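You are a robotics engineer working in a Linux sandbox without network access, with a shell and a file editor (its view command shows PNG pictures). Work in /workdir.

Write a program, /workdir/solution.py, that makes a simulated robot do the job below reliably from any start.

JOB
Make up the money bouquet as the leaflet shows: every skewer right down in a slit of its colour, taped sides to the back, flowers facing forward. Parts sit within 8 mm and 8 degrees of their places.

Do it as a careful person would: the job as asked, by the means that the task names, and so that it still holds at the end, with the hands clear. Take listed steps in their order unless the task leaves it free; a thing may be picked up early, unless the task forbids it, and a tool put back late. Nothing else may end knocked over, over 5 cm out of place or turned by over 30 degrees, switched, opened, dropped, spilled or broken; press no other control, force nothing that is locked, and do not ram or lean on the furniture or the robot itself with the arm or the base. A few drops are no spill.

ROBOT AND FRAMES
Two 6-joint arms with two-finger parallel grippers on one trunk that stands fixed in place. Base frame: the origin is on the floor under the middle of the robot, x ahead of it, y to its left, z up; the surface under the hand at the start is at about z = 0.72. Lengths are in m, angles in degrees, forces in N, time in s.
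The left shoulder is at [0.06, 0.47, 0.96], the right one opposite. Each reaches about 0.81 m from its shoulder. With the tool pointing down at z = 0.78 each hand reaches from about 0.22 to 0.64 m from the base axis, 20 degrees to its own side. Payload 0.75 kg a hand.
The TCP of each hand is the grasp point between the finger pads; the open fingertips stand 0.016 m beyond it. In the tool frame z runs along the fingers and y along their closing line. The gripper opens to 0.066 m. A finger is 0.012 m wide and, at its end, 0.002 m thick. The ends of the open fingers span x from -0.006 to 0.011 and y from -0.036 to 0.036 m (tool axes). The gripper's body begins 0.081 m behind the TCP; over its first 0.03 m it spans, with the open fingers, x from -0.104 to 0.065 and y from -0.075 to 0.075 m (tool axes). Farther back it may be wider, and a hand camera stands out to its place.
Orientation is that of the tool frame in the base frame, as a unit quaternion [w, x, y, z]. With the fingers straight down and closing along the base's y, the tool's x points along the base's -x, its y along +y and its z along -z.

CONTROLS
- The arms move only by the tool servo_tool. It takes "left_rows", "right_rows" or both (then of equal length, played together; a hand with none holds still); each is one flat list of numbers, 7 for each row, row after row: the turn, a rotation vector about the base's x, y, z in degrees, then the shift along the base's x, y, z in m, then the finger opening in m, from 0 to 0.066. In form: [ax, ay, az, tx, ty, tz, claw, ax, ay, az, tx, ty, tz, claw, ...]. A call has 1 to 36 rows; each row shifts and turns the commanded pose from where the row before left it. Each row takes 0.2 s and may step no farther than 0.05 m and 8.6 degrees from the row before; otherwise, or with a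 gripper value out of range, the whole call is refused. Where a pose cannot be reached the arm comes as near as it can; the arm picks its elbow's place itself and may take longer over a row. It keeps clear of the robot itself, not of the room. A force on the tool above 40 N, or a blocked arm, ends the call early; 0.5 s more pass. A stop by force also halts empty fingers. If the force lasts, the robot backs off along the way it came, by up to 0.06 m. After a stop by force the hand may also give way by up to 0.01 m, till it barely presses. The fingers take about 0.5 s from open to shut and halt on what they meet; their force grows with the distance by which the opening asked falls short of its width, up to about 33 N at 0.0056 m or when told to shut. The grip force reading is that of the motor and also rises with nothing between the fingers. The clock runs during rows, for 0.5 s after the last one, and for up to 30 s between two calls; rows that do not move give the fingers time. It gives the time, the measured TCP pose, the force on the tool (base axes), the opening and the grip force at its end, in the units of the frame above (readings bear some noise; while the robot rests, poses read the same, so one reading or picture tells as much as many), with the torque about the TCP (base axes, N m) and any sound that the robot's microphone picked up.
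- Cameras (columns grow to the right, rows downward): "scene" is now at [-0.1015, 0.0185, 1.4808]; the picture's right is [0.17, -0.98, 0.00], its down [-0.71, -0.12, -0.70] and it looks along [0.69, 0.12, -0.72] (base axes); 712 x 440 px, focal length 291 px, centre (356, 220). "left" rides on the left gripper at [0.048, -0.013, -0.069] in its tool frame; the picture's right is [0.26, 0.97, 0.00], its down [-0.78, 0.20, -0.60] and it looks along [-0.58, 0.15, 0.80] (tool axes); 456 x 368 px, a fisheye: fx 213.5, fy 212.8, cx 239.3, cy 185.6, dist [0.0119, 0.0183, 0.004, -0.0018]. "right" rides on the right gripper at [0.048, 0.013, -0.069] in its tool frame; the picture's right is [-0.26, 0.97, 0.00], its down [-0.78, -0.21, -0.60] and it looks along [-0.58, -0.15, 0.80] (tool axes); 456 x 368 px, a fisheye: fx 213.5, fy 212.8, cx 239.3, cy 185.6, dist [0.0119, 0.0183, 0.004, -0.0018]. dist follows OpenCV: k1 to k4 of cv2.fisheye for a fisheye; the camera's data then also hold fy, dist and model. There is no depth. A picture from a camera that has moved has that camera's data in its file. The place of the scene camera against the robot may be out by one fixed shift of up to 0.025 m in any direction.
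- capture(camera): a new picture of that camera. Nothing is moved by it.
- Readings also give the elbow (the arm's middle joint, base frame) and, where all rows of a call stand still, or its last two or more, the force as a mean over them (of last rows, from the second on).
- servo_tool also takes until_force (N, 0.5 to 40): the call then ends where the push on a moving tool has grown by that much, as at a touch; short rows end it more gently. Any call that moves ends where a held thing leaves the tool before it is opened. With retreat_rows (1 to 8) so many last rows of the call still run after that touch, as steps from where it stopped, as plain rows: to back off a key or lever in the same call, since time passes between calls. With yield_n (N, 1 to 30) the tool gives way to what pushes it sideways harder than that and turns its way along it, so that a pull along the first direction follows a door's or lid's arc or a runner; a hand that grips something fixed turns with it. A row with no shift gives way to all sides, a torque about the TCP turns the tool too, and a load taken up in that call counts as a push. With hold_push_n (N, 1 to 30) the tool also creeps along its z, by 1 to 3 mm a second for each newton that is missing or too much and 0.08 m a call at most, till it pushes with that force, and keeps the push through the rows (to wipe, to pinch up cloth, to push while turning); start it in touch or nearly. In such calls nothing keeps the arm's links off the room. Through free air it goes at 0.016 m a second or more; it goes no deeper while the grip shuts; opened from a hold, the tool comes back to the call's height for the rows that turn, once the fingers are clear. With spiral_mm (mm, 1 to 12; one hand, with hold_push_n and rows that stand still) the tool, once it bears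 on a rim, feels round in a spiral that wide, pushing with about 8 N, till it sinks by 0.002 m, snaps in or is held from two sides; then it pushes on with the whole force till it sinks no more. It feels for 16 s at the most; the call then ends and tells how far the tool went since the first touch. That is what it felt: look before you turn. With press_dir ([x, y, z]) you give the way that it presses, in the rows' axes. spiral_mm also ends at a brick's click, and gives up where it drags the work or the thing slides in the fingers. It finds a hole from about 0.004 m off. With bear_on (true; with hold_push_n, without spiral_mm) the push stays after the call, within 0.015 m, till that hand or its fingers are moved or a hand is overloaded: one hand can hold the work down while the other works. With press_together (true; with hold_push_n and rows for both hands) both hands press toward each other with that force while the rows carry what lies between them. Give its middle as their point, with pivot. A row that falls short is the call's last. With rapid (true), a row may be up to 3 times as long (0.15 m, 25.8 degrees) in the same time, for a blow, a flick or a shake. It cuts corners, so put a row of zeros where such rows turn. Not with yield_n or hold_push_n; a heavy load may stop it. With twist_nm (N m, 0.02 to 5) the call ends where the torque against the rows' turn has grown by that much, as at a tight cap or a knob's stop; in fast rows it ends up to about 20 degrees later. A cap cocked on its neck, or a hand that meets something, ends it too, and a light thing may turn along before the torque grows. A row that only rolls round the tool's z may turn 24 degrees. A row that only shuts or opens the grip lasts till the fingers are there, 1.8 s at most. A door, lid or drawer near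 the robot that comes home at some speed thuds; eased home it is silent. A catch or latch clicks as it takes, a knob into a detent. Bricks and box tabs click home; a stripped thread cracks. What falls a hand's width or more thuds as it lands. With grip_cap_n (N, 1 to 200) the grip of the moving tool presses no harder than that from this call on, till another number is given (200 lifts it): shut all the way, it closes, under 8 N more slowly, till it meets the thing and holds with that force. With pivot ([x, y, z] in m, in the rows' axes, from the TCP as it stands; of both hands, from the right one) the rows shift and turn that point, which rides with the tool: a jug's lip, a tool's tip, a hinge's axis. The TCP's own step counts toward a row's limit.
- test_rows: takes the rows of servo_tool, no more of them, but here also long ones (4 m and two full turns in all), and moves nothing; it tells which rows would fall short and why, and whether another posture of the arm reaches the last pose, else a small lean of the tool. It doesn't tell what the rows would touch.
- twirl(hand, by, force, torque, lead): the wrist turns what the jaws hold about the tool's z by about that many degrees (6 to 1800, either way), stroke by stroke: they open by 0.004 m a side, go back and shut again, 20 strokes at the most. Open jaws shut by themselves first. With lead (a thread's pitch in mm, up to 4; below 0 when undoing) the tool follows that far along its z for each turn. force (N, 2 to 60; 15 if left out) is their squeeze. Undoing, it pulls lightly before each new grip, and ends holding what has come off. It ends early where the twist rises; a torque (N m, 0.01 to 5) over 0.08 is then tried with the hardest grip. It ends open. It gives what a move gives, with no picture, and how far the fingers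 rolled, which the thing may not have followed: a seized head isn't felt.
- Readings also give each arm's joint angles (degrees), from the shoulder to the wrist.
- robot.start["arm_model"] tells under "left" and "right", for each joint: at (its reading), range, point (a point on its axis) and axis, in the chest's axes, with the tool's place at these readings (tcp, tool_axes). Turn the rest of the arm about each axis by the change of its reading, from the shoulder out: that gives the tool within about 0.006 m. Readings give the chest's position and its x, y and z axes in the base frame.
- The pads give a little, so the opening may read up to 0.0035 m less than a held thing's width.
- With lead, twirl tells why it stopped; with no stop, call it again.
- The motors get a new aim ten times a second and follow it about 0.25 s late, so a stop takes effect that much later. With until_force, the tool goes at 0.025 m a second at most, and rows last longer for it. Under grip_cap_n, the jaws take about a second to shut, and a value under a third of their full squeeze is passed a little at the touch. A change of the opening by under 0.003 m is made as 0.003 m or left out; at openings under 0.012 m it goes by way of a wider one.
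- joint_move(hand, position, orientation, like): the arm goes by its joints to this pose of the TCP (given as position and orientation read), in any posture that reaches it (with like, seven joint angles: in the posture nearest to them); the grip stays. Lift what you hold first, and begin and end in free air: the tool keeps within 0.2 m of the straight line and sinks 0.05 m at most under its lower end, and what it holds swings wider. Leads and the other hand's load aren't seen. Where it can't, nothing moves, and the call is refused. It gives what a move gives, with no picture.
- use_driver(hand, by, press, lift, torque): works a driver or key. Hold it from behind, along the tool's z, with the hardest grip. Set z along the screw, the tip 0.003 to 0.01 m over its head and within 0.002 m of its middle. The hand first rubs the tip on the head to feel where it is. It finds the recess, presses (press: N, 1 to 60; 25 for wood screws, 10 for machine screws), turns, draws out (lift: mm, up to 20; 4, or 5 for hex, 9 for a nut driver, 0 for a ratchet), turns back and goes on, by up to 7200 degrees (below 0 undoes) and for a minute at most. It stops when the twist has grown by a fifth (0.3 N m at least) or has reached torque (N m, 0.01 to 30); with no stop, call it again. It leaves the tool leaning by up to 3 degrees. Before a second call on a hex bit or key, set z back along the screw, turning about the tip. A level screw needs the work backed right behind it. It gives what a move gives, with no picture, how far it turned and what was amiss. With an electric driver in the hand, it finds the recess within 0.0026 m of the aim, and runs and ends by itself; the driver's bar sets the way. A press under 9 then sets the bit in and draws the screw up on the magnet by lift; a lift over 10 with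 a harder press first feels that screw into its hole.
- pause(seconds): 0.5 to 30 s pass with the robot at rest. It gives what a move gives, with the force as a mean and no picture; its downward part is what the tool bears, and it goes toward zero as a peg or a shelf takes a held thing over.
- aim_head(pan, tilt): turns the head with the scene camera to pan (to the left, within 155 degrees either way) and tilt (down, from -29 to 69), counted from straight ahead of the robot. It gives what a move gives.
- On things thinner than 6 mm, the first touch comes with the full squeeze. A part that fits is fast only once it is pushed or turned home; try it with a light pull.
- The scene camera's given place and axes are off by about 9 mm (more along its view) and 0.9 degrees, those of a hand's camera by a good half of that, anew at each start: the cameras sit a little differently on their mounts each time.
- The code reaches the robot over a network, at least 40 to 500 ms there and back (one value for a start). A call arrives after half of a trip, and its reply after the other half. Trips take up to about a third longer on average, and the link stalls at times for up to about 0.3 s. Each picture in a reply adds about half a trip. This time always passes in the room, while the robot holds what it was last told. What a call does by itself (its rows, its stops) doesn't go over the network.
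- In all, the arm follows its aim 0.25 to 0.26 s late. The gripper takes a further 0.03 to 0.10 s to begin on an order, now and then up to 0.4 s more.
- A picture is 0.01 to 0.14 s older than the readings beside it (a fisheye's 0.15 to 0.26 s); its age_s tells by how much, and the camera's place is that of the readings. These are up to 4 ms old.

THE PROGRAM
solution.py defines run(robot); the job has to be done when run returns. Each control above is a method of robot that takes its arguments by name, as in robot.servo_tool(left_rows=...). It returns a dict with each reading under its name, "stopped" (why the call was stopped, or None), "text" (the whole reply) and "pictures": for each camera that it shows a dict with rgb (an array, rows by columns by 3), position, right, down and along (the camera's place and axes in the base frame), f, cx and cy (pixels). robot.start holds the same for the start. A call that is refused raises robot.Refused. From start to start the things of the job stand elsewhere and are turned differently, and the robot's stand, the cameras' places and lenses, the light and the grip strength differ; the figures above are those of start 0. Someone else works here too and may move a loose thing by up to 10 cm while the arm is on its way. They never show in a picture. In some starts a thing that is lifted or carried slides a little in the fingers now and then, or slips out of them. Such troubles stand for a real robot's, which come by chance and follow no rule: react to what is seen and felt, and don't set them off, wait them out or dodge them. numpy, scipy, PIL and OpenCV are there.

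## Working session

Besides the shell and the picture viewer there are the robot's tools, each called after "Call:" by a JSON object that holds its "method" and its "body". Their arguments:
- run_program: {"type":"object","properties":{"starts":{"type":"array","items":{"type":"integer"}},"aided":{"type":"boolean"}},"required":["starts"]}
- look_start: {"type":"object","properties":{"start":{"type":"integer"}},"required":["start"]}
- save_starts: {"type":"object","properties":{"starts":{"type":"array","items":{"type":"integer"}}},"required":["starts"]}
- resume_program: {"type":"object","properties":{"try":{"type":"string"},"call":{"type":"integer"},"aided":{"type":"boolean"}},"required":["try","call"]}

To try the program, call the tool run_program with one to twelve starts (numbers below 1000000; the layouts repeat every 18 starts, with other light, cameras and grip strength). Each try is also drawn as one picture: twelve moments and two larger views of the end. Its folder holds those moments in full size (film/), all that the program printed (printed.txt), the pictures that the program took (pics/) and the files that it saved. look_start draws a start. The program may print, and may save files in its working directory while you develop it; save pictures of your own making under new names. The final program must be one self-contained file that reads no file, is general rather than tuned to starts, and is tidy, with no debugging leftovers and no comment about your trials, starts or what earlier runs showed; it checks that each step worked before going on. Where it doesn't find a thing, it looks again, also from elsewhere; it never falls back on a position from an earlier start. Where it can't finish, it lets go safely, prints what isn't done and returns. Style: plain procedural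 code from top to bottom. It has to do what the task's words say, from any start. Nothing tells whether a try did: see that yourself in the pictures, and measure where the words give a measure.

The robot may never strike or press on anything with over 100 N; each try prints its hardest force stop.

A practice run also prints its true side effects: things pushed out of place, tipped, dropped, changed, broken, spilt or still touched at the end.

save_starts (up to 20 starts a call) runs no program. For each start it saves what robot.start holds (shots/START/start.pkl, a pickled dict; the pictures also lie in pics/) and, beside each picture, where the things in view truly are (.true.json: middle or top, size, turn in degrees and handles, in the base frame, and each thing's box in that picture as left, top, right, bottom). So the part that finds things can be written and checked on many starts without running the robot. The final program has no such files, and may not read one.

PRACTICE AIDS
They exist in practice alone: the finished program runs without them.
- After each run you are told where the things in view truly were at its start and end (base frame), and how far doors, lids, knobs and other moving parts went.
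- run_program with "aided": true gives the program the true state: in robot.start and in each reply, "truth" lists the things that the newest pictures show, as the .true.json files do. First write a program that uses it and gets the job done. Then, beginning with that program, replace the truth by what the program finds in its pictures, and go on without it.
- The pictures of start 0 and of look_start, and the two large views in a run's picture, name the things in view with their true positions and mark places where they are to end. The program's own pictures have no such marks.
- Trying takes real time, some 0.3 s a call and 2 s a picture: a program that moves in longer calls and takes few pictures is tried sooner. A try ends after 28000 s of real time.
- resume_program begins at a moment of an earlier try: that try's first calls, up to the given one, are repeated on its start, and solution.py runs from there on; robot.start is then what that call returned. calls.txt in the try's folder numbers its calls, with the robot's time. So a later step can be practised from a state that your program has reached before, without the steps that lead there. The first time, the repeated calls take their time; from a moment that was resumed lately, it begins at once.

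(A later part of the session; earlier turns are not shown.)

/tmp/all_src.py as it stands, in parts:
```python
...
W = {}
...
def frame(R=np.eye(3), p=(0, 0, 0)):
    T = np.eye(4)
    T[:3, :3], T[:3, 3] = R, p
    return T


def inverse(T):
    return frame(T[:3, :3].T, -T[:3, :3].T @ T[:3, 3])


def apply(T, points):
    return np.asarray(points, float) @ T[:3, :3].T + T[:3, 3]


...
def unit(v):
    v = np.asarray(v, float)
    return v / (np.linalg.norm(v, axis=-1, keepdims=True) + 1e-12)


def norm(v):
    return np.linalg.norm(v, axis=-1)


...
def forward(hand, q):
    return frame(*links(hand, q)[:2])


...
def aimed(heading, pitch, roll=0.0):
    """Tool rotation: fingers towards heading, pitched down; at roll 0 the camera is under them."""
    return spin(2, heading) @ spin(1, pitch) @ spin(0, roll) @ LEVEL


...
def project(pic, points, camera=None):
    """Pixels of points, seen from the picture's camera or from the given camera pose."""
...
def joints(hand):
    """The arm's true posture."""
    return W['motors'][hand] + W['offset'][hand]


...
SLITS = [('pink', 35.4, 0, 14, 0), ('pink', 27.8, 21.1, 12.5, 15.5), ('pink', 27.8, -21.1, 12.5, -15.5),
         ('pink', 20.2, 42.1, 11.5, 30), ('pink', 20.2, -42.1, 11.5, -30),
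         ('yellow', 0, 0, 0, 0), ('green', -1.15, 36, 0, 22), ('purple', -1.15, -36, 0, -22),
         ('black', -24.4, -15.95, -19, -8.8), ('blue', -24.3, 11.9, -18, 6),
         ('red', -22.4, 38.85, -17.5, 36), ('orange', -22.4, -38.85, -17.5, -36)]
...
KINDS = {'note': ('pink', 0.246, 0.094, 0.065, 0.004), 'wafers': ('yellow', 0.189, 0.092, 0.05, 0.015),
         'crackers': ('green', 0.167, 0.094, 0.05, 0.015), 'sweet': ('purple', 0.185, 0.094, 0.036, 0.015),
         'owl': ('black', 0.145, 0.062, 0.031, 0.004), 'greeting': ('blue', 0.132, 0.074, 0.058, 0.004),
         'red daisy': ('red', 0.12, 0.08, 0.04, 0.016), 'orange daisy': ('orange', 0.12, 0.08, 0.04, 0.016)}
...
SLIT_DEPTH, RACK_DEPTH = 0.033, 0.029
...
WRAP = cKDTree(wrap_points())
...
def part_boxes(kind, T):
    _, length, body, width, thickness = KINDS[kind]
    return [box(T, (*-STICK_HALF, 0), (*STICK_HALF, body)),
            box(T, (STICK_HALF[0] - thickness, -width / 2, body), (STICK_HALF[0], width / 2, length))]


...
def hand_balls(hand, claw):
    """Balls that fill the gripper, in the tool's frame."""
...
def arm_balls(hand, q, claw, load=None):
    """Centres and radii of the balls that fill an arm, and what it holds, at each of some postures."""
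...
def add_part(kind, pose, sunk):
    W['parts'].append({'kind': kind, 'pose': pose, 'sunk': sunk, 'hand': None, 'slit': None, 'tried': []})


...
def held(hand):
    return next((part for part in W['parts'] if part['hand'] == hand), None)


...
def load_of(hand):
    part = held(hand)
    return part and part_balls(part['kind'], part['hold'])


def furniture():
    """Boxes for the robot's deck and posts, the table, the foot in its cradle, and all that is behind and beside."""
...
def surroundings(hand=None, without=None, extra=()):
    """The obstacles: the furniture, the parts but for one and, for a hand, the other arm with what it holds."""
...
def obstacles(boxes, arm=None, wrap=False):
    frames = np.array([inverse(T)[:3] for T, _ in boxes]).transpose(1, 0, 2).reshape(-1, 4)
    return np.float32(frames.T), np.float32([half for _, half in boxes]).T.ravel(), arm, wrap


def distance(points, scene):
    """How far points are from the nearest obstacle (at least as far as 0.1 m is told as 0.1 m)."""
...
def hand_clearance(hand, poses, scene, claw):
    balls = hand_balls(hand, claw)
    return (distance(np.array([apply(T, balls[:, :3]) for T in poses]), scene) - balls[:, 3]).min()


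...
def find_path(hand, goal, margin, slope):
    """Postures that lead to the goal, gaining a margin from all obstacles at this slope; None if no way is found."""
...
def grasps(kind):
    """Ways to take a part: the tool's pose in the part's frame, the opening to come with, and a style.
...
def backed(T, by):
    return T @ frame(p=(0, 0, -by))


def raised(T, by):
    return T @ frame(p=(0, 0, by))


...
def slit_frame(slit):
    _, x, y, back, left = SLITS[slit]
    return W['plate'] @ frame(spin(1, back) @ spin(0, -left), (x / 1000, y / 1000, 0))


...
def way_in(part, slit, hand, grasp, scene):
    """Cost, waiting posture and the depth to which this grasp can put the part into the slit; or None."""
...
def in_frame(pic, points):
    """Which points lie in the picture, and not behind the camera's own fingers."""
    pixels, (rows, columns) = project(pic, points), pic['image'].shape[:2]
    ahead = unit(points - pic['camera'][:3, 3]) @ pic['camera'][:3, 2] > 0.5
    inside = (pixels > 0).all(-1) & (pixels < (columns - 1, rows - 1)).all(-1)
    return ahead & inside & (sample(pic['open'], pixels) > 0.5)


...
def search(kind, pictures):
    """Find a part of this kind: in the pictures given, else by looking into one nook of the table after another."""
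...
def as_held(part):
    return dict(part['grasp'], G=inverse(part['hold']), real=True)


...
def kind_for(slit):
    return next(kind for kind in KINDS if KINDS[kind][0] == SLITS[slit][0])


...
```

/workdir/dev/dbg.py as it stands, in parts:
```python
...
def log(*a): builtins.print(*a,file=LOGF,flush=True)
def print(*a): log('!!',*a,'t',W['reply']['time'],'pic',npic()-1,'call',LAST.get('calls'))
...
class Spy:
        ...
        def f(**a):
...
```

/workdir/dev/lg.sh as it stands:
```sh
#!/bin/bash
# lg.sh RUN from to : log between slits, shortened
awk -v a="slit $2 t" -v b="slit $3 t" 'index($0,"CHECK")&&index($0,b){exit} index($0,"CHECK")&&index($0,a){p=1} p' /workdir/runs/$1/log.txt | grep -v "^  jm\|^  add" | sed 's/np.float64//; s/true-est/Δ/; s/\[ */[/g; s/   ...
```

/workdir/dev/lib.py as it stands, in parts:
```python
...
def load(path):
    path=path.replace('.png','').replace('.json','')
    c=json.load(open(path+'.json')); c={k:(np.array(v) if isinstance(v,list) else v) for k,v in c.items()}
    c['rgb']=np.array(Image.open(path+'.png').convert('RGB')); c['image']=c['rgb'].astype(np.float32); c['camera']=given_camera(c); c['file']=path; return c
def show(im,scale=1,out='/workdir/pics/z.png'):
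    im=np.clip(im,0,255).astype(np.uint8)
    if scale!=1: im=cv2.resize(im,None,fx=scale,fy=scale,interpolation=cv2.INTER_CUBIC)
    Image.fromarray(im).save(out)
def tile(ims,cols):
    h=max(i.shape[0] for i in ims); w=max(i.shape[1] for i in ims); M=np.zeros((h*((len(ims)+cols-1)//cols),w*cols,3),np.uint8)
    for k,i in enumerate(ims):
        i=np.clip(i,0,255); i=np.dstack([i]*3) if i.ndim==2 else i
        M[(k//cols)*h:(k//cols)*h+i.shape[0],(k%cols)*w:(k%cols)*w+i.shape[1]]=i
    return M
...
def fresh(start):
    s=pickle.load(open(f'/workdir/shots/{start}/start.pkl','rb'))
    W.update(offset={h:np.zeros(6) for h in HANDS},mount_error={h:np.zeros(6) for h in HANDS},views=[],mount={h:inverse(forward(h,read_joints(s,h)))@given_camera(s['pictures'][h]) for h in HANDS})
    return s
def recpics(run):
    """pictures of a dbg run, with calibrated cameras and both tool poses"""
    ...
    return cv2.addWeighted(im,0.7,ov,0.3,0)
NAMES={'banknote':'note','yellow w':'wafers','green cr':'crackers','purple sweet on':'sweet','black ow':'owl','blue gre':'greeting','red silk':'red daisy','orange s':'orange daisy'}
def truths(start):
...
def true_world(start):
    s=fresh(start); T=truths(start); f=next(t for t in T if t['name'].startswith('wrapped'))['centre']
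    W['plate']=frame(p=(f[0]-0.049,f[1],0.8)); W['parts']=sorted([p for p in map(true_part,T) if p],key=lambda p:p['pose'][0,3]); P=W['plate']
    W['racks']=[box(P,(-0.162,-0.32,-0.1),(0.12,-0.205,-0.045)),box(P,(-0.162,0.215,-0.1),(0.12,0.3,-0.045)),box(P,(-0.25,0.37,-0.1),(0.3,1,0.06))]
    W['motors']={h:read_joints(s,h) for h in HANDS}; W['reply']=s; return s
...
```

```bash
cd /workdir && grep -n "call 5[3-6]\|pic 8[89]\|pic 9[01]\|call 10[4-9]\|pic 16[6-9]\|pic 17[0-2]" runs/026_start2/log.txt | sed 's/  */ /g' | cut -c1-210; OPENBLAS_NUM_THREADS=1 python3 - <<'EOF'
exec(open('/workdir/dev/lib.py').read())
REC,w=pickle.load(open('runs/026_start0/rec.pkl','rb')); W.update(w)
k=[i for i,r in enumerate(REC) if r[0]=='move' and not r[-1] and r[1]=='left'][0]; r=REC[k]
for s in np.linspace(0,1,6):
    q=r[2]+(r[3]-r[2])*s; c,rad=arm_balls('left',q,0.014); P=apply(inverse(W['plate']),c[0]); d=WRAP.query(P)[0]-rad; i=d.argmin(); f=distance(c[0],obstacles(furniture()))-rad
    print('%.1f'%s,'wrap %.1f ball'%(d[i]*1000),hand_balls('left',0.014)[i-10]*1000,'at',P[i]*1000,'furn %.1f'%(f.min()*1000),P[f.argmin()]*1000, 'tcp',apply(inverse(W['plate']),forward('left',q)[:3,3])*1000)
EOF
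```

```text
117: enter True [-0. -4.1 0.3] [ 0. -2.5 -0.4] [ 0.4 -0.9 -1.3] [ 0.4 0.2 -3.5] [ 0.8 -0. -6.9] [ 1.6 0.9 -10.5] lag 6 call 541
118: examine l True pic 88-90 rot [0.7 7.5] tip [-4.1 -0.8 0.1] sd 0.8 3.0 222 true-est [-5.7 1.5 2.4] tilt 33/36 yaw -97
121: depth r 32.9 pic 91 rot [0.3 0. ] tip [ 0. -0.1 -0. ] sd 3.0 3.0 2 TRUE [ -7.8 1.5 -29.3] tilt 32/32
227: enter False [-0.2 2.4 4.2] [0.7 5. 4.7] [0.9 5.5 3. ] [1.2 5.6 0.3] [ 1.5 6.2 -1.7] [ 2.1 6.7 -2.5] [ 1.4 10.3 -2.6] [ 1.6 10.3 -2.7] lag 11 call 1046
229: examine l True pic 166-168 rot [13.5 6. ] tip [-8.5 3.9 4.6] sd 0.6 0.9 233 true-est [-3.5 12.9 -6.4] tilt 24/13 yaw -93
230: glance l True pic 169 rot [-0.6 -0.4] tip [ 0.4 -1.9 5.4] sd 1.8 1.5 3 true-est [ 0. 11.6 -14.7] tilt 36/20 yaw -99
232: enter False [-4.9 2.3 1.2] [-5.1 1.8 1.1] [-5.1 1.6 1.1] [-4.9 1.5 1.2] [-4.9 1.1 1.2] [-4.4 1. 1.1] [-4. 1.1 1.4] lag 7 call 1069
233: glance l True pic 170 rot [ 0.3 -0.6] tip [0.7 0.4 0. ] sd 3.0 3.0 2 true-est [ -1. 12.1 -14.9] tilt 36/20 yaw -96
235: glance l False pic 171 true-est [ 2.6 10. -10.8] tilt 44/20 yaw -100
237: enter True [-2.6 1.8 4. ] [-1.9 1.1 2.9] [-1.8 1. 2.7] [-1.7 0.8 2.5] [-1.4 0.8 2.3] [-0.4 0.6 -0.4] [ 0.1 1.4 -1.4] [ 1. -0. -5.1] [ 2.1 1.2 -7.6] [ 4.1 -0.6 -14.2] lag 2 call 1091
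238: examine l False pic 172-178 172x 175x rot [0.9 1.9] tip [ 7.3 -5.8 -0.2] sd 1.0 3.0 22222 true-est [-14.3 20.4 10.1] tilt 42/20 yaw -99
0.0 wrap 1.5 ball [-13.  23. -49.  16.] at [-54.27 -22.16  30.87] furn 15.3 [-38.51 -18.27  27.31] tcp [-3.59  0.46 26.48]
0.2 wrap 5.2 ball [-13.  23. -49.  16.] at [-63.71 -22.69  34.32] furn 19.8 [-47.96 -18.8   30.75] tcp [-13.04  -0.07  29.9 ]
0.4 wrap 9.0 ball [-11.  19. -33.  12.] at [-57.4  -19.03  34.18] furn 24.3 [-45.07 -16.12  32.91] tcp [-22.48  -0.3   33.32]
0.6 wrap 13.8 ball [-11.  19. -33.  12.] at [-66.81 -18.97  37.59] furn 28.1 [-43.27 -14.14  34.92] tcp [-31.89  -0.24  36.74]
0.8 wrap 18.0 ball [ -8.  16. -21.   9.] at [-63.85 -15.71  39.73] furn 32.0 [-34.54 -10.32  35.39] tcp [-41.26   0.11  40.15]
1.0 wrap 21.8 ball [ -5.5 -14.  -10.    7. ] at [-61.75  14.84  41.87] furn 35.4 [-36.83  -8.53  37.63] tcp [-50.59   0.75  43.55]
```

```bash
cd /workdir && OPENBLAS_NUM_THREADS=1 python3 - <<'EOF'
exec(open('/workdir/dev/lib.py').read())
import re
for run in ('026_start2','026_start3','026_start6'):
    REC,w=pickle.load(open(f'runs/{run}/rec.pkl','rb')); W.update(w)
    L=[l for l in open(f'runs/{run}/log.txt') if l.startswith('  jm') and 'False' in l]
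    for l in L[::4]:
        d=np.array(list(map(float,re.search(r'\[(.*?)\]',l)[1].split()))); hand='left' if l.split()[1]=='l' else 'right'
        # moves ending with a nearly straight wrist, repeated
        c=[r for r in REC if r[0]=='move' and r[1]==hand and abs(abs(np.degrees(r[5][4]))-abs(d[4])/2)<1.2 and norm(r[2]-r[3])<0.05]
        for r in c[:1]: print(run,hand,np.degrees(r[5]).round(),d,forward(hand,r[5])[:3,3],forward(hand,r[5]+np.radians(d))[:3,3])
fresh(0); REC,w=pickle.load(open('runs/026_start0/rec.pkl','rb')); W.update(w); W['reply']={'left_opening':0.013,'right_opening':0.04}; W['grasps']={k:grasps(k) for k in KINDS}
part=held('left'); way=way_in(part,10,'left',as_held(part),surroundings(without=part)); print(np.degrees(way[1]),np.degrees(joints('left')),way[0],way[2])
sc=surroundings('left')
for q in (joints('left'),way[1]):
    c,rad=arm_balls('left',q,0.013,load_of('left')); d=distance(c[0],sc)-rad; i=d.argsort()[:3]; print(d[i]*1000,i,apply(inverse(W['plate']),c[0][i])*1000)
for ms in ((0.032,0.35),(0.015,0.2),(0.012,0.1),(0.008,0.05)): t=time.time(); p=find_path('left',way[1],*ms); print(ms,p and len(p),time.time()-t)
EOF
```

```text
026_start2 right [  71.   35.   65.  -74.  -12. -104.] [ -7.9 -13.8  18.7  28.7  23.9 -15.6] [0.26 0.21 1.1 ] [0.38 0.08 1.06]
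026_start2 right [  71.   35.   65.  -74.  -12. -104.] [ 4.9 -2.6 -9.8 35.7 23.7  3.5] [0.26 0.21 1.1 ] [0.26 0.21 1.17]
026_start3 left [ 54.  11.  81. -60.  11.  69.] [ -5.4   2.5   7.6 -36.2 -23.3 -24.4] [ 0.45 -0.    1.21] [ 0.43 -0.02  1.13]
026_start6 left [56. 36. 46. 87. 12. 34.] [ 10.6   6.    2.7  23.8 -24.4  -6.3] [ 0.42 -0.15  1.23] [ 0.39 -0.19  1.12]
[ 25.04  22.47 119.12 -79.53 -52.52  22.47] [ 33.15  14.5  119.15 -12.78  13.82 106.03] 0.9820451018345785 0.035
[42.91 43.06 43.42] [12 88 76] [[-28.   196.36  50.81]
 [-41.07 196.4   52.59]
 [-31.31 175.96  11.87]]
[ 6.08 15.36 26.09] [73 74 75] [[-50.43  58.25  25.46]
 [-53.83  66.48  36.26]
 [-57.24  74.7   47.07]]
(0.032, 0.35) 5 0.43013930320739746
(0.015, 0.2) 4 0.12398290634155273
(0.012, 0.1) 4 0.15970993041992188
(0.008, 0.05) 4 0.14573311805725098
```

```bash
cd /workdir && dev/lg.sh 026_start0 10 11 150 | head -12; dev/lg.sh 026_start6 11 12 150 | head -14; OPENBLAS_NUM_THREADS=1 python3 - <<'EOF'
exec(open('/workdir/dev/lib.py').read())
ims=[]
for run,kind in (('026_start0','red daisy'),('026_start6','orange daisy')):
    P=recpics(run); c=[]
    for i,p in enumerate(P):
        for q in p['extra']['parts'] or []:
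            if q['kind']==kind and p['name']!='scene':
                T=p['tools'][q['hand']]@q['hold'] if q['hand'] else q['pose']; h=apply(T,(-0.006,0,0.1)); w=h-p['camera'][:3,3]
                if in_frame(p,h[None])[0] and norm(w)<0.25 and (q['hand'] or i>len(P)-25): c.append((norm(w),i,h,unit(w)@T[:3,:3]))
    for d,i,h,v in sorted(c,key=lambda x:x[0])[:6]:
        p=P[i]; u=project(p,h).round().astype(int); half=int(0.04*213/d); im=np.pad(p['rgb'],((half,)*2,(half,)*2,(0,0)))[u[1]:u[1]+2*half,u[0]:u[0]+2*half]
        im=cv2.resize(im,(250,250),interpolation=cv2.INTER_CUBIC); im=np.ascontiguousarray((255*(im/255)**0.7).astype(np.uint8)); cv2.putText(im,'%d %s'%(i,v.round(1)),(3,14),0,0.45,(255,255,0)); ims.append(im)
show(tile(ims,6))
EOF
```

```text
CHECK 1271 slit 10 t 2756.4 real 2274 cpu 139 pic 211
 examine r True pic 211-212 rot [-0.9 -1.8] tip [2.5 -0.8 -0.2] sd 0.4 0.5 33 Δ [2.1 -0.5 0.6] tilt 90/90 yaw 157
 PICK red daisy ('right', (2.4), 'edge(s18,p-180,u) > face(s100,a120,u)')
 glance r True pic 213 rot [0.4 -0.1] tip [0.2 0.3 0.5] sd 1.5 0.7 3 Δ [2. -1. 0.6] tilt 90/91 yaw 157
 grip r 0.0048 33.1
 PASS r edge(s18,p-180,u) > face(s100,a120,u) call 1293
 examine l True pic 214-215 rot [-1.2 0.7] tip [-1.3 1.1 0.6] sd 0.4 0.7 33 Δ [-1.7 0.5 -1.7] tilt 62/62 yaw 170
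 grip l 0.0151 6.0
 PUT l face(s100,a120,u) call 1312
!! red slit: no free way for the left arm t 2854.2 pic 215 call 1312
 PUT l face(s100,a120,u) call 1312
!! red slit: no free way for the left arm t 2854.2 pic 215 call 1312
CHECK 1268 slit 11 t 2512.5 real 2174 cpu 136 pic 198
 examine l True pic 198-199 rot [0.9 0.7] tip [-3.1 1. -2.3] sd 0.4 0.5 33 Δ [4.8 3.8 4.1] tilt 90/89 yaw 38
 PICK orange daisy ('left', (2.9), 'tips(s15,p-180,u) > face(s100,a60,f)')
 glance l True pic 200 rot [-0. -0.1] tip [0.2 -1.1 0.5] sd 1.5 0.7 3 Δ [3.7 3.6 4. ] tilt 90/89 yaw 38
 grip l 0.0041 32.2
 PASS l tips(s15,p180,u) > face(s100,a60,f) call 1297
 examine r True pic 201-205 201x 202x 204x rot [-0.3 -0.9] tip [0.5 -6. 14. ] sd 0.9 0.9 33 Δ [8.4 11.3 -10.6] tilt 49/50 yaw 32
 grip r 0.0126 7.0
 PUT r face(s100,a59,f) call 1331
 examine l True pic 206-208 206x rot [1.4 5.3] tip [-11.7 3.6 -12. ] sd 0.6 0.7 32 Δ [2.9 3.7 -0.8] tilt 40/39 yaw -76
 glance l False pic 209 Δ [-12.1 8.4 -0.5] tilt 46/39 yaw -79
 enter True [-0.8 -3.1 2.7] [0.1 -4.4 0.5] [0.7 -4.1 -2.7] [-0.5 -5.2 -6. ] [-0.9 -5.5 -10.5] lag 1 call 1353
time limit
CHECK 1355 end t 2700.0 real 2413 cpu 149 pic 211
```

View /workdir/pics/z.png

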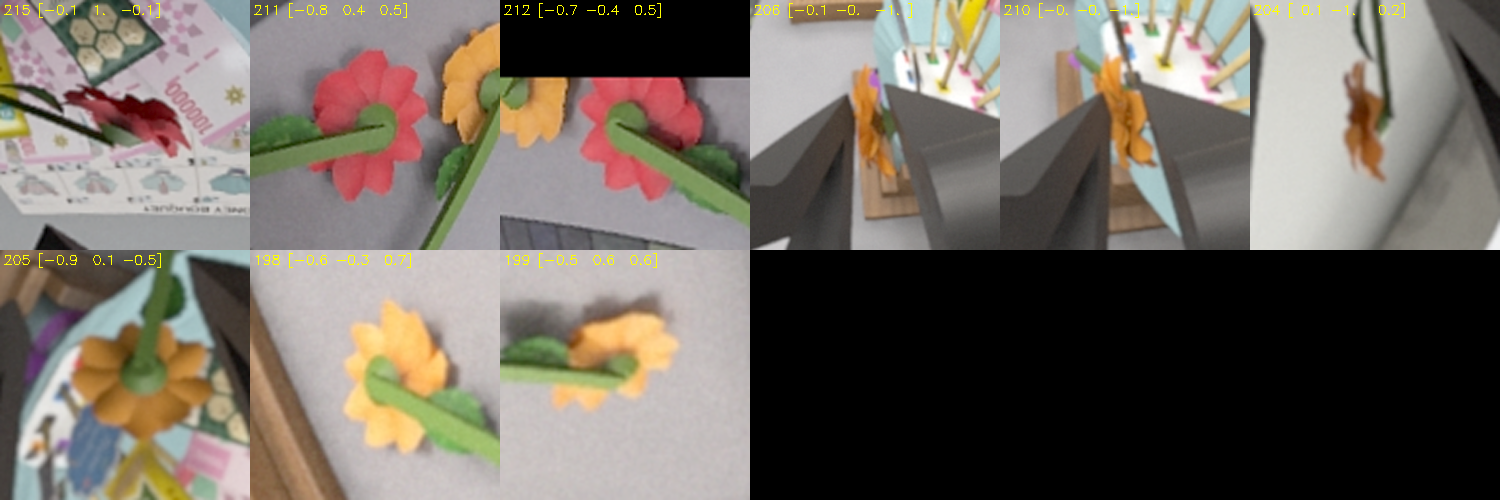

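```bash
cd /workdir && cat > dev/v9.py <<'EOF'
exec(open('/workdir/dev/lib.py').read())
for k,b in (('wafers',.09),('crackers',.09),('sweet',.09),('owl',.06)): KINDS[k]=KINDS[k][:2]+(b,)+KINDS[k][3:]
fresh(0); true_world(0); W['parts']=[]
for slit in range(12):
    kind=kind_for(slit); S=slit_frame(slit); sc=surroundings(); body=KINDS[kind][2]; own=obstacles(part_boxes(kind,np.eye(4))[1:]); s='%2d %-8s'%(slit,kind[:8])
    if slit in (1,3,5,6,7,8,9,10,11):
      for depth in (0.035,0.027,0.019):
        R=[]
        for h,pitch,roll,deep in product(np.arange(0.03,body-0.006,0.0025),range(0,66,5),(0,180),(0.005,0.009)):
            G=frame(aimed(0,pitch,roll),(0,0,h))@frame(p=(0,0,-deep))
            o=hand_clearance('left',[G],own,0.006)
            if o<0.002: continue
            low=raised(S,-depth)@G; c=min(hand_clearance(hd,[low,backed(low,0.012),backed(low,0.025)],sc,0.013) for hd in (['left'] if SLITS[slit][2]>=0 else ['right']))
            R.append((min(c,o+0.003),'s%.0f p%d %s %.0f'%(h*1000,pitch,'uf'[roll>0],deep*1000),c,o))
        R.sort(reverse=True); s+=' | d%.0f %s c%.1f own%.1f n%d'%(depth*1000,R[0][1],R[0][2]*1000,R[0][3]*1000,sum(r[0]>0.003 for r in R))
      print(s)
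    add_part(kind,raised(S,-SLIT_DEPTH),0)
EOF
OPENBLAS_NUM_THREADS=1 python3 dev/v9.py
```

```text
 1 note     | d35 s68 p15 f 9 c14.9 own11.5 n272 | d27 s65 p25 u 9 c15.8 own13.0 n366 | d19 s58 p25 u 9 c15.9 own17.8 n407
 3 note     | d35 s70 p35 u 9 c9.3 own5.9 n103 | d27 s65 p35 u 9 c10.0 own9.0 n148 | d19 s55 p35 u 9 c9.9 own14.0 n153
 5 wafers   | d35 s55 p30 f 9 c7.9 own4.4 n37 | d27 s50 p30 f 9 c10.9 own7.5 n124 | d19 s50 p25 f 9 c13.8 own11.1 n228
 6 crackers | d35 s65 p25 u 9 c-1.7 own2.2 n0 | d27 s65 p25 u 9 c4.5 own2.2 n4 | d19 s55 p30 f 9 c7.5 own4.4 n48
 7 sweet    | d35 s65 p25 u 9 c-1.7 own2.2 n0 | d27 s65 p25 u 9 c4.5 own2.2 n4 | d19 s55 p30 f 9 c7.5 own4.4 n47
 8 owl      | d35 s45 p10 u 9 c-4.8 own6.9 n0 | d27 s48 p5 u 9 c-4.5 own5.6 n0 | d19 s45 p35 u 9 c-0.6 own2.6 n0
 9 greeting | d35 s60 p30 u 9 c-1.9 own2.7 n0 | d27 s60 p30 u 9 c4.7 own2.7 n2 | d19 s60 p20 u 9 c7.4 own4.3 n51
10 red dais | d35 s55 p15 u 9 c-4.6 own6.4 n0 | d27 s53 p25 u 9 c-4.2 own2.8 n0 | d19 s45 p25 u 9 c-4.1 own8.0 n0
11 orange d | d35 s55 p15 u 9 c-4.6 own6.4 n0 | d27 s53 p25 u 9 c-4.2 own2.8 n0 | d19 s45 p25 u 9 c-4.1 own8.0 n0
```

```bash
cd /workdir && ls && wc -l src/*.py dev/*.py && cat src/a_head.py src/b_move.py
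```

```text
__pycache__
bak
dev
pics
runs
shots
solution.py
src
start0
truths.txt
   212 src/a_head.py
   182 src/b_move.py
   157 src/c_plate.py
   216 src/d_room.py
   215 src/e_route.py
   147 src/f_look.py
   222 src/g_stick.py
   279 src/h_find.py
   226 src/i_handle.py
   106 src/j_job.py
     1 dev/cals.py
    33 dev/cam.py
   107 dev/dbg.py
     9 dev/dv.py
    22 dev/e1.py
    26 dev/e2.py
    28 dev/e3.py
     6 dev/ed.py
    16 dev/finds.py
    38 dev/kin.py
    85 dev/lib.py
    10 dev/lv.py
    19 dev/mont.py
    10 dev/mv.py
    12 dev/pv.py
     2 dev/st.py
     7 dev/state.py
     6 dev/stops.py
    32 dev/sum.py
    10 dev/sv.py
    14 dev/sv2.py
    28 dev/t1.py
    15 dev/t10.py
    23 dev/t11.py
    26 dev/t2.py
    19 dev/t3.py
    58 dev/t4.py
    70 dev/t5.py
    23 dev/t6.py
    27 dev/t7.py
    24 dev/t8.py
    10 dev/t9.py
    11 dev/u1.py
     8 dev/u10.py
     6 dev/u11.py
     9 dev/u12.py
    14 dev/u2.py
    15 dev/u3.py
    10 dev/u4.py
    31 dev/u5.py
     6 dev/u6.py
     8 dev/u7.py
     6 dev/u8.py
    24 dev/u9.py
    16 dev/v1.py
    22 dev/v2.py
     9 dev/v3.py
    13 dev/v4.py
    18 dev/v5.py
    14 dev/v6.py
    10 dev/v7.py
    14 dev/v8.py
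    17 dev/v9.py
    24 dev/x1.py
    32 dev/x2.py
    24 dev/x3.py
    31 dev/x4.py
    18 dev/x5.py
     9 dev/x6.py
    14 dev/x7.py
    36 dev/x8.py
    19 dev/x9.py
    94 dev/xlib.py
     7 dev/y1.py
    20 dev/y2.py
    16 dev/y3.py
    12 dev/zoom.py
  3415 total
"""Make up the money bouquet: every skewer goes, face forward, into the slit of its colour."""
from itertools import product

import cv2
import numpy as np
from scipy import ndimage
from scipy.optimize import least_squares, linear_sum_assignment
from scipy.sparse.csgraph import dijkstra
from scipy.spatial import cKDTree
from scipy.spatial.distance import cdist
from scipy.spatial.transform import Rotation

HANDS = ('left', 'right')
SIDE = {'left': 1.0, 'right': -1.0}
OTHER = {'left': 'right', 'right': 'left'}
UP = np.array([0.0, 0.0, 1.0])
RANDOM = np.random.default_rng(1)

# Everything that is learnt while the program runs.
W = {}


class Trouble(Exception):
    """A step did not work out."""


# ---------------------------------------------------------------- geometry

def turn(axis, angle):
    """Rotation(s) by angle (radians) about x, y or z (axis 0, 1, 2)."""
    angle = np.asarray(angle, float)
    i, j = (axis + 1) % 3, (axis + 2) % 3
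    R = np.zeros(angle.shape + (3, 3))
    R[..., axis, axis] = 1
    R[..., i, i] = R[..., j, j] = np.cos(angle)
    R[..., j, i] = np.sin(angle)
    R[..., i, j] = -R[..., j, i]
    return R


def spin(axis, degrees):
    return turn(axis, np.radians(degrees))


def frame(R=np.eye(3), p=(0, 0, 0)):
    T = np.eye(4)
    T[:3, :3], T[:3, 3] = R, p
    return T


def inverse(T):
    return frame(T[:3, :3].T, -T[:3, :3].T @ T[:3, 3])


def apply(T, points):
    return np.asarray(points, float) @ T[:3, :3].T + T[:3, 3]


def shifted(T, step):
    return frame(T[:3, :3], T[:3, 3] + step)


def nudge(x):
    """The frame of a small motion: rotation vector, then shift."""
    return frame(cv2.Rodrigues(np.array(x[:3], float))[0], x[3:6])


def rotvec(R):
    return Rotation.from_matrix(R).as_rotvec()


def gap(A, B):
    """The small motion, in A's axes, that takes frame A to frame B."""
    D = inverse(A) @ B
    return np.r_[rotvec(D[:3, :3]), D[:3, 3]]


def unit(v):
    v = np.asarray(v, float)
    return v / (np.linalg.norm(v, axis=-1, keepdims=True) + 1e-12)


def norm(v):
    return np.linalg.norm(v, axis=-1)


# ---------------------------------------------------------------- arms

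UPPER_ARM, FOREARM, HAND_LENGTH = np.array([0.06, 0, 0.3]), 0.3, 0.1996
JOINT_LOW = np.radians([-170, -98, 20, -168, -100, -168])
JOINT_HIGH = np.radians([170, 64, 170, 168, 120, 168])
LEAST_BEND = np.radians(12)
LEVEL = np.array([[0, 0, 1.0], [0, 1, 0], [-1, 0, 0]])


def shoulder(hand):
    return np.array([0.06, 0.47 * SIDE[hand], 0.96])


def links(hand, q):
    """Tool rotation, TCP, wrist, elbow and the crook of the upper arm, for one or many postures."""
    q, s = np.asarray(q), SIDE[hand]
    upper = turn(2, -s * q[..., 0]) @ turn(1, q[..., 1])
    fore = upper @ turn(1, q[..., 2] - np.pi / 2)
    palm = fore @ turn(0, -s * q[..., 3]) @ turn(1, q[..., 4]) @ turn(0, -s * q[..., 5])
    elbow = shoulder(hand) + upper @ UPPER_ARM
    wrist = elbow + FOREARM * fore[..., 0]
    return palm @ LEVEL, wrist + HAND_LENGTH * palm[..., 0], wrist, elbow, elbow - UPPER_ARM[0] * upper[..., 0]


def forward(hand, q):
    return frame(*links(hand, q)[:2])


def solve(hand, T, bend):
    """The posture with the wrist bent this way (1 or -1) that gives a tool pose; None beyond the arm's length."""
    s, upper = SIDE[hand], norm(UPPER_ARM)
    palm = T[:3, :3] @ LEVEL.T
    w = T[:3, 3] - HAND_LENGTH * palm[:, 0] - shoulder(hand)
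    d = norm(w)
    if not 0.05 < d < upper + FOREARM - 1e-4:
        return None
    heading, rise = np.arctan2(w[1], w[0]), np.arctan2(w[2], np.hypot(w[0], w[1]))
    a = np.arccos((upper ** 2 + d * d - FOREARM ** 2) / (2 * upper * d))
    b = np.arccos((FOREARM ** 2 + d * d - upper ** 2) / (2 * FOREARM * d))
    q2 = np.pi / 2 - rise - a - np.arctan2(UPPER_ARM[0], UPPER_ARM[2])
    M = (turn(2, heading) @ turn(1, b - rise)).T @ palm
    return np.array([-s * heading, q2, b - rise + np.pi / 2 - q2, -s * np.arctan2(bend * M[1, 0], -bend * M[2, 0]),
                     bend * np.arccos(np.clip(M[0, 0], -1, 1)), -s * np.arctan2(bend * M[0, 1], bend * M[0, 2])])


def in_range(hand, q):
    """Whether postures lie well within the joints' ranges, with the wrist not straight."""
    motor = q - W['offset'][hand]
    return np.all((motor > JOINT_LOW) & (motor < JOINT_HIGH), -1) & (abs(motor[..., 4]) > LEAST_BEND)


def posture(hand, T, bend):
    """The posture for a tool pose, or None if the arm cannot take it."""
    q = solve(hand, T, bend)
    return q if q is not None and in_range(hand, q) and (q[4] - W['offset'][hand][4]) * bend > 0 else None


def aimed(heading, pitch, roll=0.0):
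    """Tool rotation: fingers towards heading, pitched down; at roll 0 the camera is under them."""
    return spin(2, heading) @ spin(1, pitch) @ spin(0, roll) @ LEVEL


def read_pose(reply, hand):
    w, x, y, z = reply[hand + '_orientation']
    return frame(Rotation.from_quat([x, y, z, w]).as_matrix(), reply[hand + '_position'])


def read_joints(reply, hand):
    """The motors' angles, refined with the more finely given TCP position."""
    q = np.radians(np.delete(reply[hand + '_joint angles'], 2))
    tcp = links(hand, np.vstack([q, q + 1e-5 * np.eye(6)]))[1]
    J = (tcp[1:] - tcp[0]).T / 1e-5
    return q + J.T @ np.linalg.solve(J @ J.T + 0.05 * np.eye(3), reply[hand + '_position'] - tcp[0])


# ---------------------------------------------------------------- cameras

def given_camera(pic):
    u, _, v = np.linalg.svd(np.array([pic['right'], pic['down'], pic['along']]).T)
    return frame(u @ v, pic['position'])


def lens_factor(pic, angle):
    k, a2 = pic['dist'], angle * angle
    return 1 + a2 * (k[0] + a2 * (k[1] + a2 * (k[2] + a2 * k[3])))


def project(pic, points, camera=None):
    """Pixels of points, seen from the picture's camera or from the given camera pose."""
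    camera = pic['camera'] if camera is None else camera
    P = (np.asarray(points, float) - camera[:3, 3]) @ camera[:3, :3]
    if pic.get('dist') is None:
        scale = 1 / np.maximum(P[..., 2], 1e-3)
    else:
        r = np.hypot(P[..., 0], P[..., 1]) + 1e-12
        angle = np.arctan2(r, P[..., 2])
        scale = angle * lens_factor(pic, np.minimum(angle, 1.6)) / r
    return np.stack([pic['cx'] + pic['f'] * scale * P[..., 0],
                     pic['cy'] + pic.get('fy', pic['f']) * scale * P[..., 1]], -1)


def rays(pic, pixels):
    """Unit directions, in the base frame, through pixels."""
    pixels = np.asarray(pixels, float)
    x, y = (pixels[..., 0] - pic['cx']) / pic['f'], (pixels[..., 1] - pic['cy']) / pic.get('fy', pic['f'])
    r = np.hypot(x, y) + 1e-12
    angle = np.arctan(r)
    if pic.get('dist') is not None:
        for _ in range(8):
            angle = r / lens_factor(pic, angle)
    return np.stack([np.sin(angle) * x / r, np.sin(angle) * y / r, np.cos(angle)], -1) @ pic['camera'][:3, :3].T


def on_level(pic, pixels, height):
    """Where the rays through pixels meet a level plane."""
    d, origin = rays(pic, pixels), pic['camera'][:3, 3]
    return origin + d * ((height - origin[2]) / np.minimum(d[..., 2], -1e-3))[..., None]


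def sample(image, pixels):
    """The image's values at pixels (any shape, ending in 2)."""
    flat = np.asarray(pixels, np.float32).reshape(-1, 2)
    count = len(flat)
    flat = np.resize(flat, (count // 1024 + 1, 1024, 2))
    values = cv2.remap(image, flat, None, cv2.INTER_LINEAR, borderMode=cv2.BORDER_CONSTANT)
    return values.reshape((-1,) + image.shape[2:])[:count].reshape(np.shape(pixels)[:-1] + image.shape[2:])


# ---------------------------------------------------------------- moving

JOINT_STIFFNESS = np.array([80, 80, 80, 50, 40, 40])


def take_reply(reply):
    W['reply'] = reply
    for hand in HANDS:
        W['motors'][hand] = read_joints(reply, hand)


def joints(hand):
    """The arm's true posture."""
    return W['motors'][hand] + W['offset'][hand]


def tool(hand):
    return forward(hand, joints(hand))


def command_for(hand, q, way):
    """The command that brings the arm to rest at posture q when its joints come from the given ways.

    The arm's weight bends the joints from their commands, and friction holds them back.
    """
    _, _, wrist, elbow, _ = links(hand, q)
    outward = turn(2, -SIDE[hand] * q[0])[:, 0]
    sag = np.array([0, (2.2 * wrist + 0.5 * elbow - 2.7 * shoulder(hand)) @ outward, 2.1 * (wrist - elbow) @ outward, 0, 0, 0])
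    friction = np.array([0.15, max(0.3, 0.75 * sag[1]), 0.5, 0.22, 0.25, 0.2])
    return q - W['offset'][hand] + np.radians(friction * way - sag) + W['trim'][hand]


def play(hand, commands, claw=None, rest=1, **options):
    """Run through joint commands as rows; False if the robot stopped or fell short."""
    claw = W['claw'][hand] if claw is None else claw
    poses = [forward(hand, q) for q in [W['command'][hand]] + list(commands)]
    rows = [[*np.degrees(rotvec(B[:3, :3] @ A[:3, :3].T)), *(B[:3, 3] - A[:3, 3]), claw] for A, B in zip(poses, poses[1:])]
    rows += [[0, 0, 0, 0, 0, 0, claw]] * rest
    W['claw'][hand] = claw
    for first in range(0, len(rows), 36):
        flat = [float(value) for row in rows[first:first + 36] for value in row]
        reply = W['robot'].servo_tool(**{hand + '_rows': flat}, **options)
        take_reply(reply)
        if reply['stopped'] or any('out of reach' in key for key in reply):
            W['command'][hand] = W['motors'][hand]
            by_joints(hand, joints(hand))
            return False
    if len(commands):
        W['command'][hand] = commands[-1]
    return True


def by_joints(hand, q):
    """Go by the joints to a nearby posture. Unlike rows, this passes a straight wrist and sets the command afresh."""
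    W['trim'][hand], W['way'][hand] = np.zeros(6), np.zeros(6)
    command = command_for(hand, q, 0)
    T = forward(hand, command)
    try:
        take_reply(W['robot'].joint_move(hand=hand, position=T[:3, 3].tolist(),
                                         orientation=np.roll(Rotation.from_matrix(T[:3, :3]).as_quat(), 1).tolist(),
                                         like=np.degrees(np.insert(command, 2, 0)).tolist()))
    except W['robot'].Refused:
        return False
    W['command'][hand] = W['motors'][hand] if W['reply']['stopped'] else command
    return not W['reply']['stopped']


def divide(hand, path, step):
    """Postures along a path, so close together that the tool goes no farther than step from one to the next."""
    out = [path[0]]
    for a, b in zip(path, path[1:]):
        R, tcp = links(hand, np.linspace(a, b, 9))[:2]
        angle = norm(rotvec(R[1:] @ R[:-1].transpose(0, 2, 1))).max() * 8
        count = int(max(norm(np.diff(tcp, axis=0)).max() * 8 / step, angle / (step * 3), abs(b - a).max() / (step * 4))) + 1
        out += list(np.linspace(a, b, count + 1)[1:])
    return out


def lead_for(hand, q, force):
    """By how much the soft joints' commands must lead for the TCP to exert this force."""
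    tcp = links(hand, np.vstack([q, q + 1e-5 * np.eye(6)]))[1]
    return (tcp[1:] - tcp[0]) @ force / 1e-5 / JOINT_STIFFNESS


def follow(hand, path, step=0.03, learn=0.7, force=np.zeros(3), **options):
    """Move from the present posture through the postures of path, allowing for friction and sag."""
    before = joints(hand)
    path, way, commands = divide(hand, [before] + list(path), step), W['way'][hand], []
    for a, b in zip(path, path[1:]):
        way = np.where(abs(b - a) > 2e-4, np.sign(b - a), way)
        commands.append(command_for(hand, b, way) + lead_for(hand, b, force))
    if not play(hand, divide(hand, [W['command'][hand]] + commands, 0.042)[1:], **options):
        return False
    W['way'][hand] = way
    W['trim'][hand] = np.clip(W['trim'][hand] + learn * (path[-1] - joints(hand)), -0.035, 0.035)
    return True


def straight(hand, q, T):
    """Postures that take the tool from posture q in a straight line to T; None if some are out of reach."""
    start = forward(hand, q)
    d = gap(start, T)
    count = int(max(norm(d[3:]) / 0.01, norm(d[:3]) / 0.06)) + 1
    path = [posture(hand, start @ nudge(d * (k + 1) / count), np.sign(q[4])) for k in range(count)]
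    if any(p is None for p in path) or abs(np.diff([q] + path, axis=0)).max() > 0.6:
        return None
    return path


def glide(hand, T, step=0.012, **options):
    path = straight(hand, joints(hand), T)
    if path is None:
        raise Trouble('out of reach')
    return follow(hand, path, step, **options)


def creep(hand, step, point=(0, 0, 0), twist=(0, 0, 0)):
    """Shift the command by a small step and turn it about a point of the tool, both in the base's axes."""
    old = W['command'][hand]
    C = forward(hand, old)
    R = nudge([*twist, 0, 0, 0])[:3, :3] @ C[:3, :3]
    new = solve(hand, frame(R, apply(C, point) + step - R @ point), np.sign(old[4]))
    if new is None or abs(new - old).max() > 0.5:
        raise Trouble('out of reach')
    if not play(hand, divide(hand, [old, new], 0.004)[1:], rest=0):
        raise Trouble('the hand met something')
    W['trim'][hand] = np.clip(W['trim'][hand] + new - command_for(hand, joints(hand), W['way'][hand]), -0.02, 0.02)


def home_in(hand, T, heading, distances, point=(0, 0, 0), within=0.001):
    """Bring a point of the tool to its place in pose T by way of stops at these distances before it; gives the miss.

    The joints' friction stays the same as long as they keep going one way, so each step can correct the last.
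    """
    for stop in (*distances, 0, 0, 0, 0):
        miss = apply(T, point) - stop * heading - apply(tool(hand), point)
        along = miss @ heading
        if not stop and norm(miss - along * heading) < within and along < 1.5 * within:
            break
        creep(hand, 0.8 * (miss - along * heading) + 0.9 * max(along, 0.3 * along) * heading, point,
              rotvec(T[:3, :3] @ tool(hand)[:3, :3].T) * (0.7 if stop > 0.005 else 0))
    return apply(tool(hand), point) - apply(T, point)


def grip(hand, opening, **options):
    """Set the fingers; gives the opening that they come to."""
    play(hand, [], opening, rest=3, **options)
    return W['reply'][hand + '_opening']


def unhidden(pic, hand, claw):
    """A mask of the picture that leaves out the hand's own fingers."""
    mask, balls, camera = np.ones(pic['image'].shape[:2], np.float32), hand_balls(hand, claw)[:42], camera_in_tool(hand)
    for centre, radius in zip(project(pic, balls[:, :3], camera), pic['f'] * balls[:, 3] / norm(balls[:, :3] - camera[:3, 3])):
        cv2.circle(mask, (int(centre[0]), int(centre[1])), int(radius * 1.15), 0, -1)
    return mask


def picture(name):
    """A new picture, with its camera's best known pose."""
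    pic = dict(W['robot'].capture(camera=name)['pictures'][name])
    pic['image'], pic['name'] = np.asarray(pic['rgb'], np.float32), name
    if name in HANDS:
        pic['motors'] = W['motors'][name]
        pic['camera'] = tool(name) @ camera_in_tool(name)
        pic['open'] = unhidden(pic, name, W['reply'][name + '_opening'])
    else:
        pic['camera'], pic['open'] = given_camera(pic), np.ones(pic['image'].shape[:2], np.float32)
    return pic


def wake(robot):
    """Set up what is known from the first readings."""
    W.update(robot=robot, views=[], parts=[], racks=[], motors={}, whites={hand: [] for hand in HANDS})
    take_reply(robot.start)
    W['claw'] = {hand: 0.066 for hand in HANDS}
    for key in ('offset', 'mount_error', 'trim', 'way'):
        W[key] = {hand: np.zeros(6) for hand in HANDS}
    W['command'] = {hand: command_for(hand, joints(hand), 0) for hand in HANDS}
    W['mount'] = {hand: inverse(tool(hand)) @ given_camera(robot.start['pictures'][hand]) for hand in HANDS}
```

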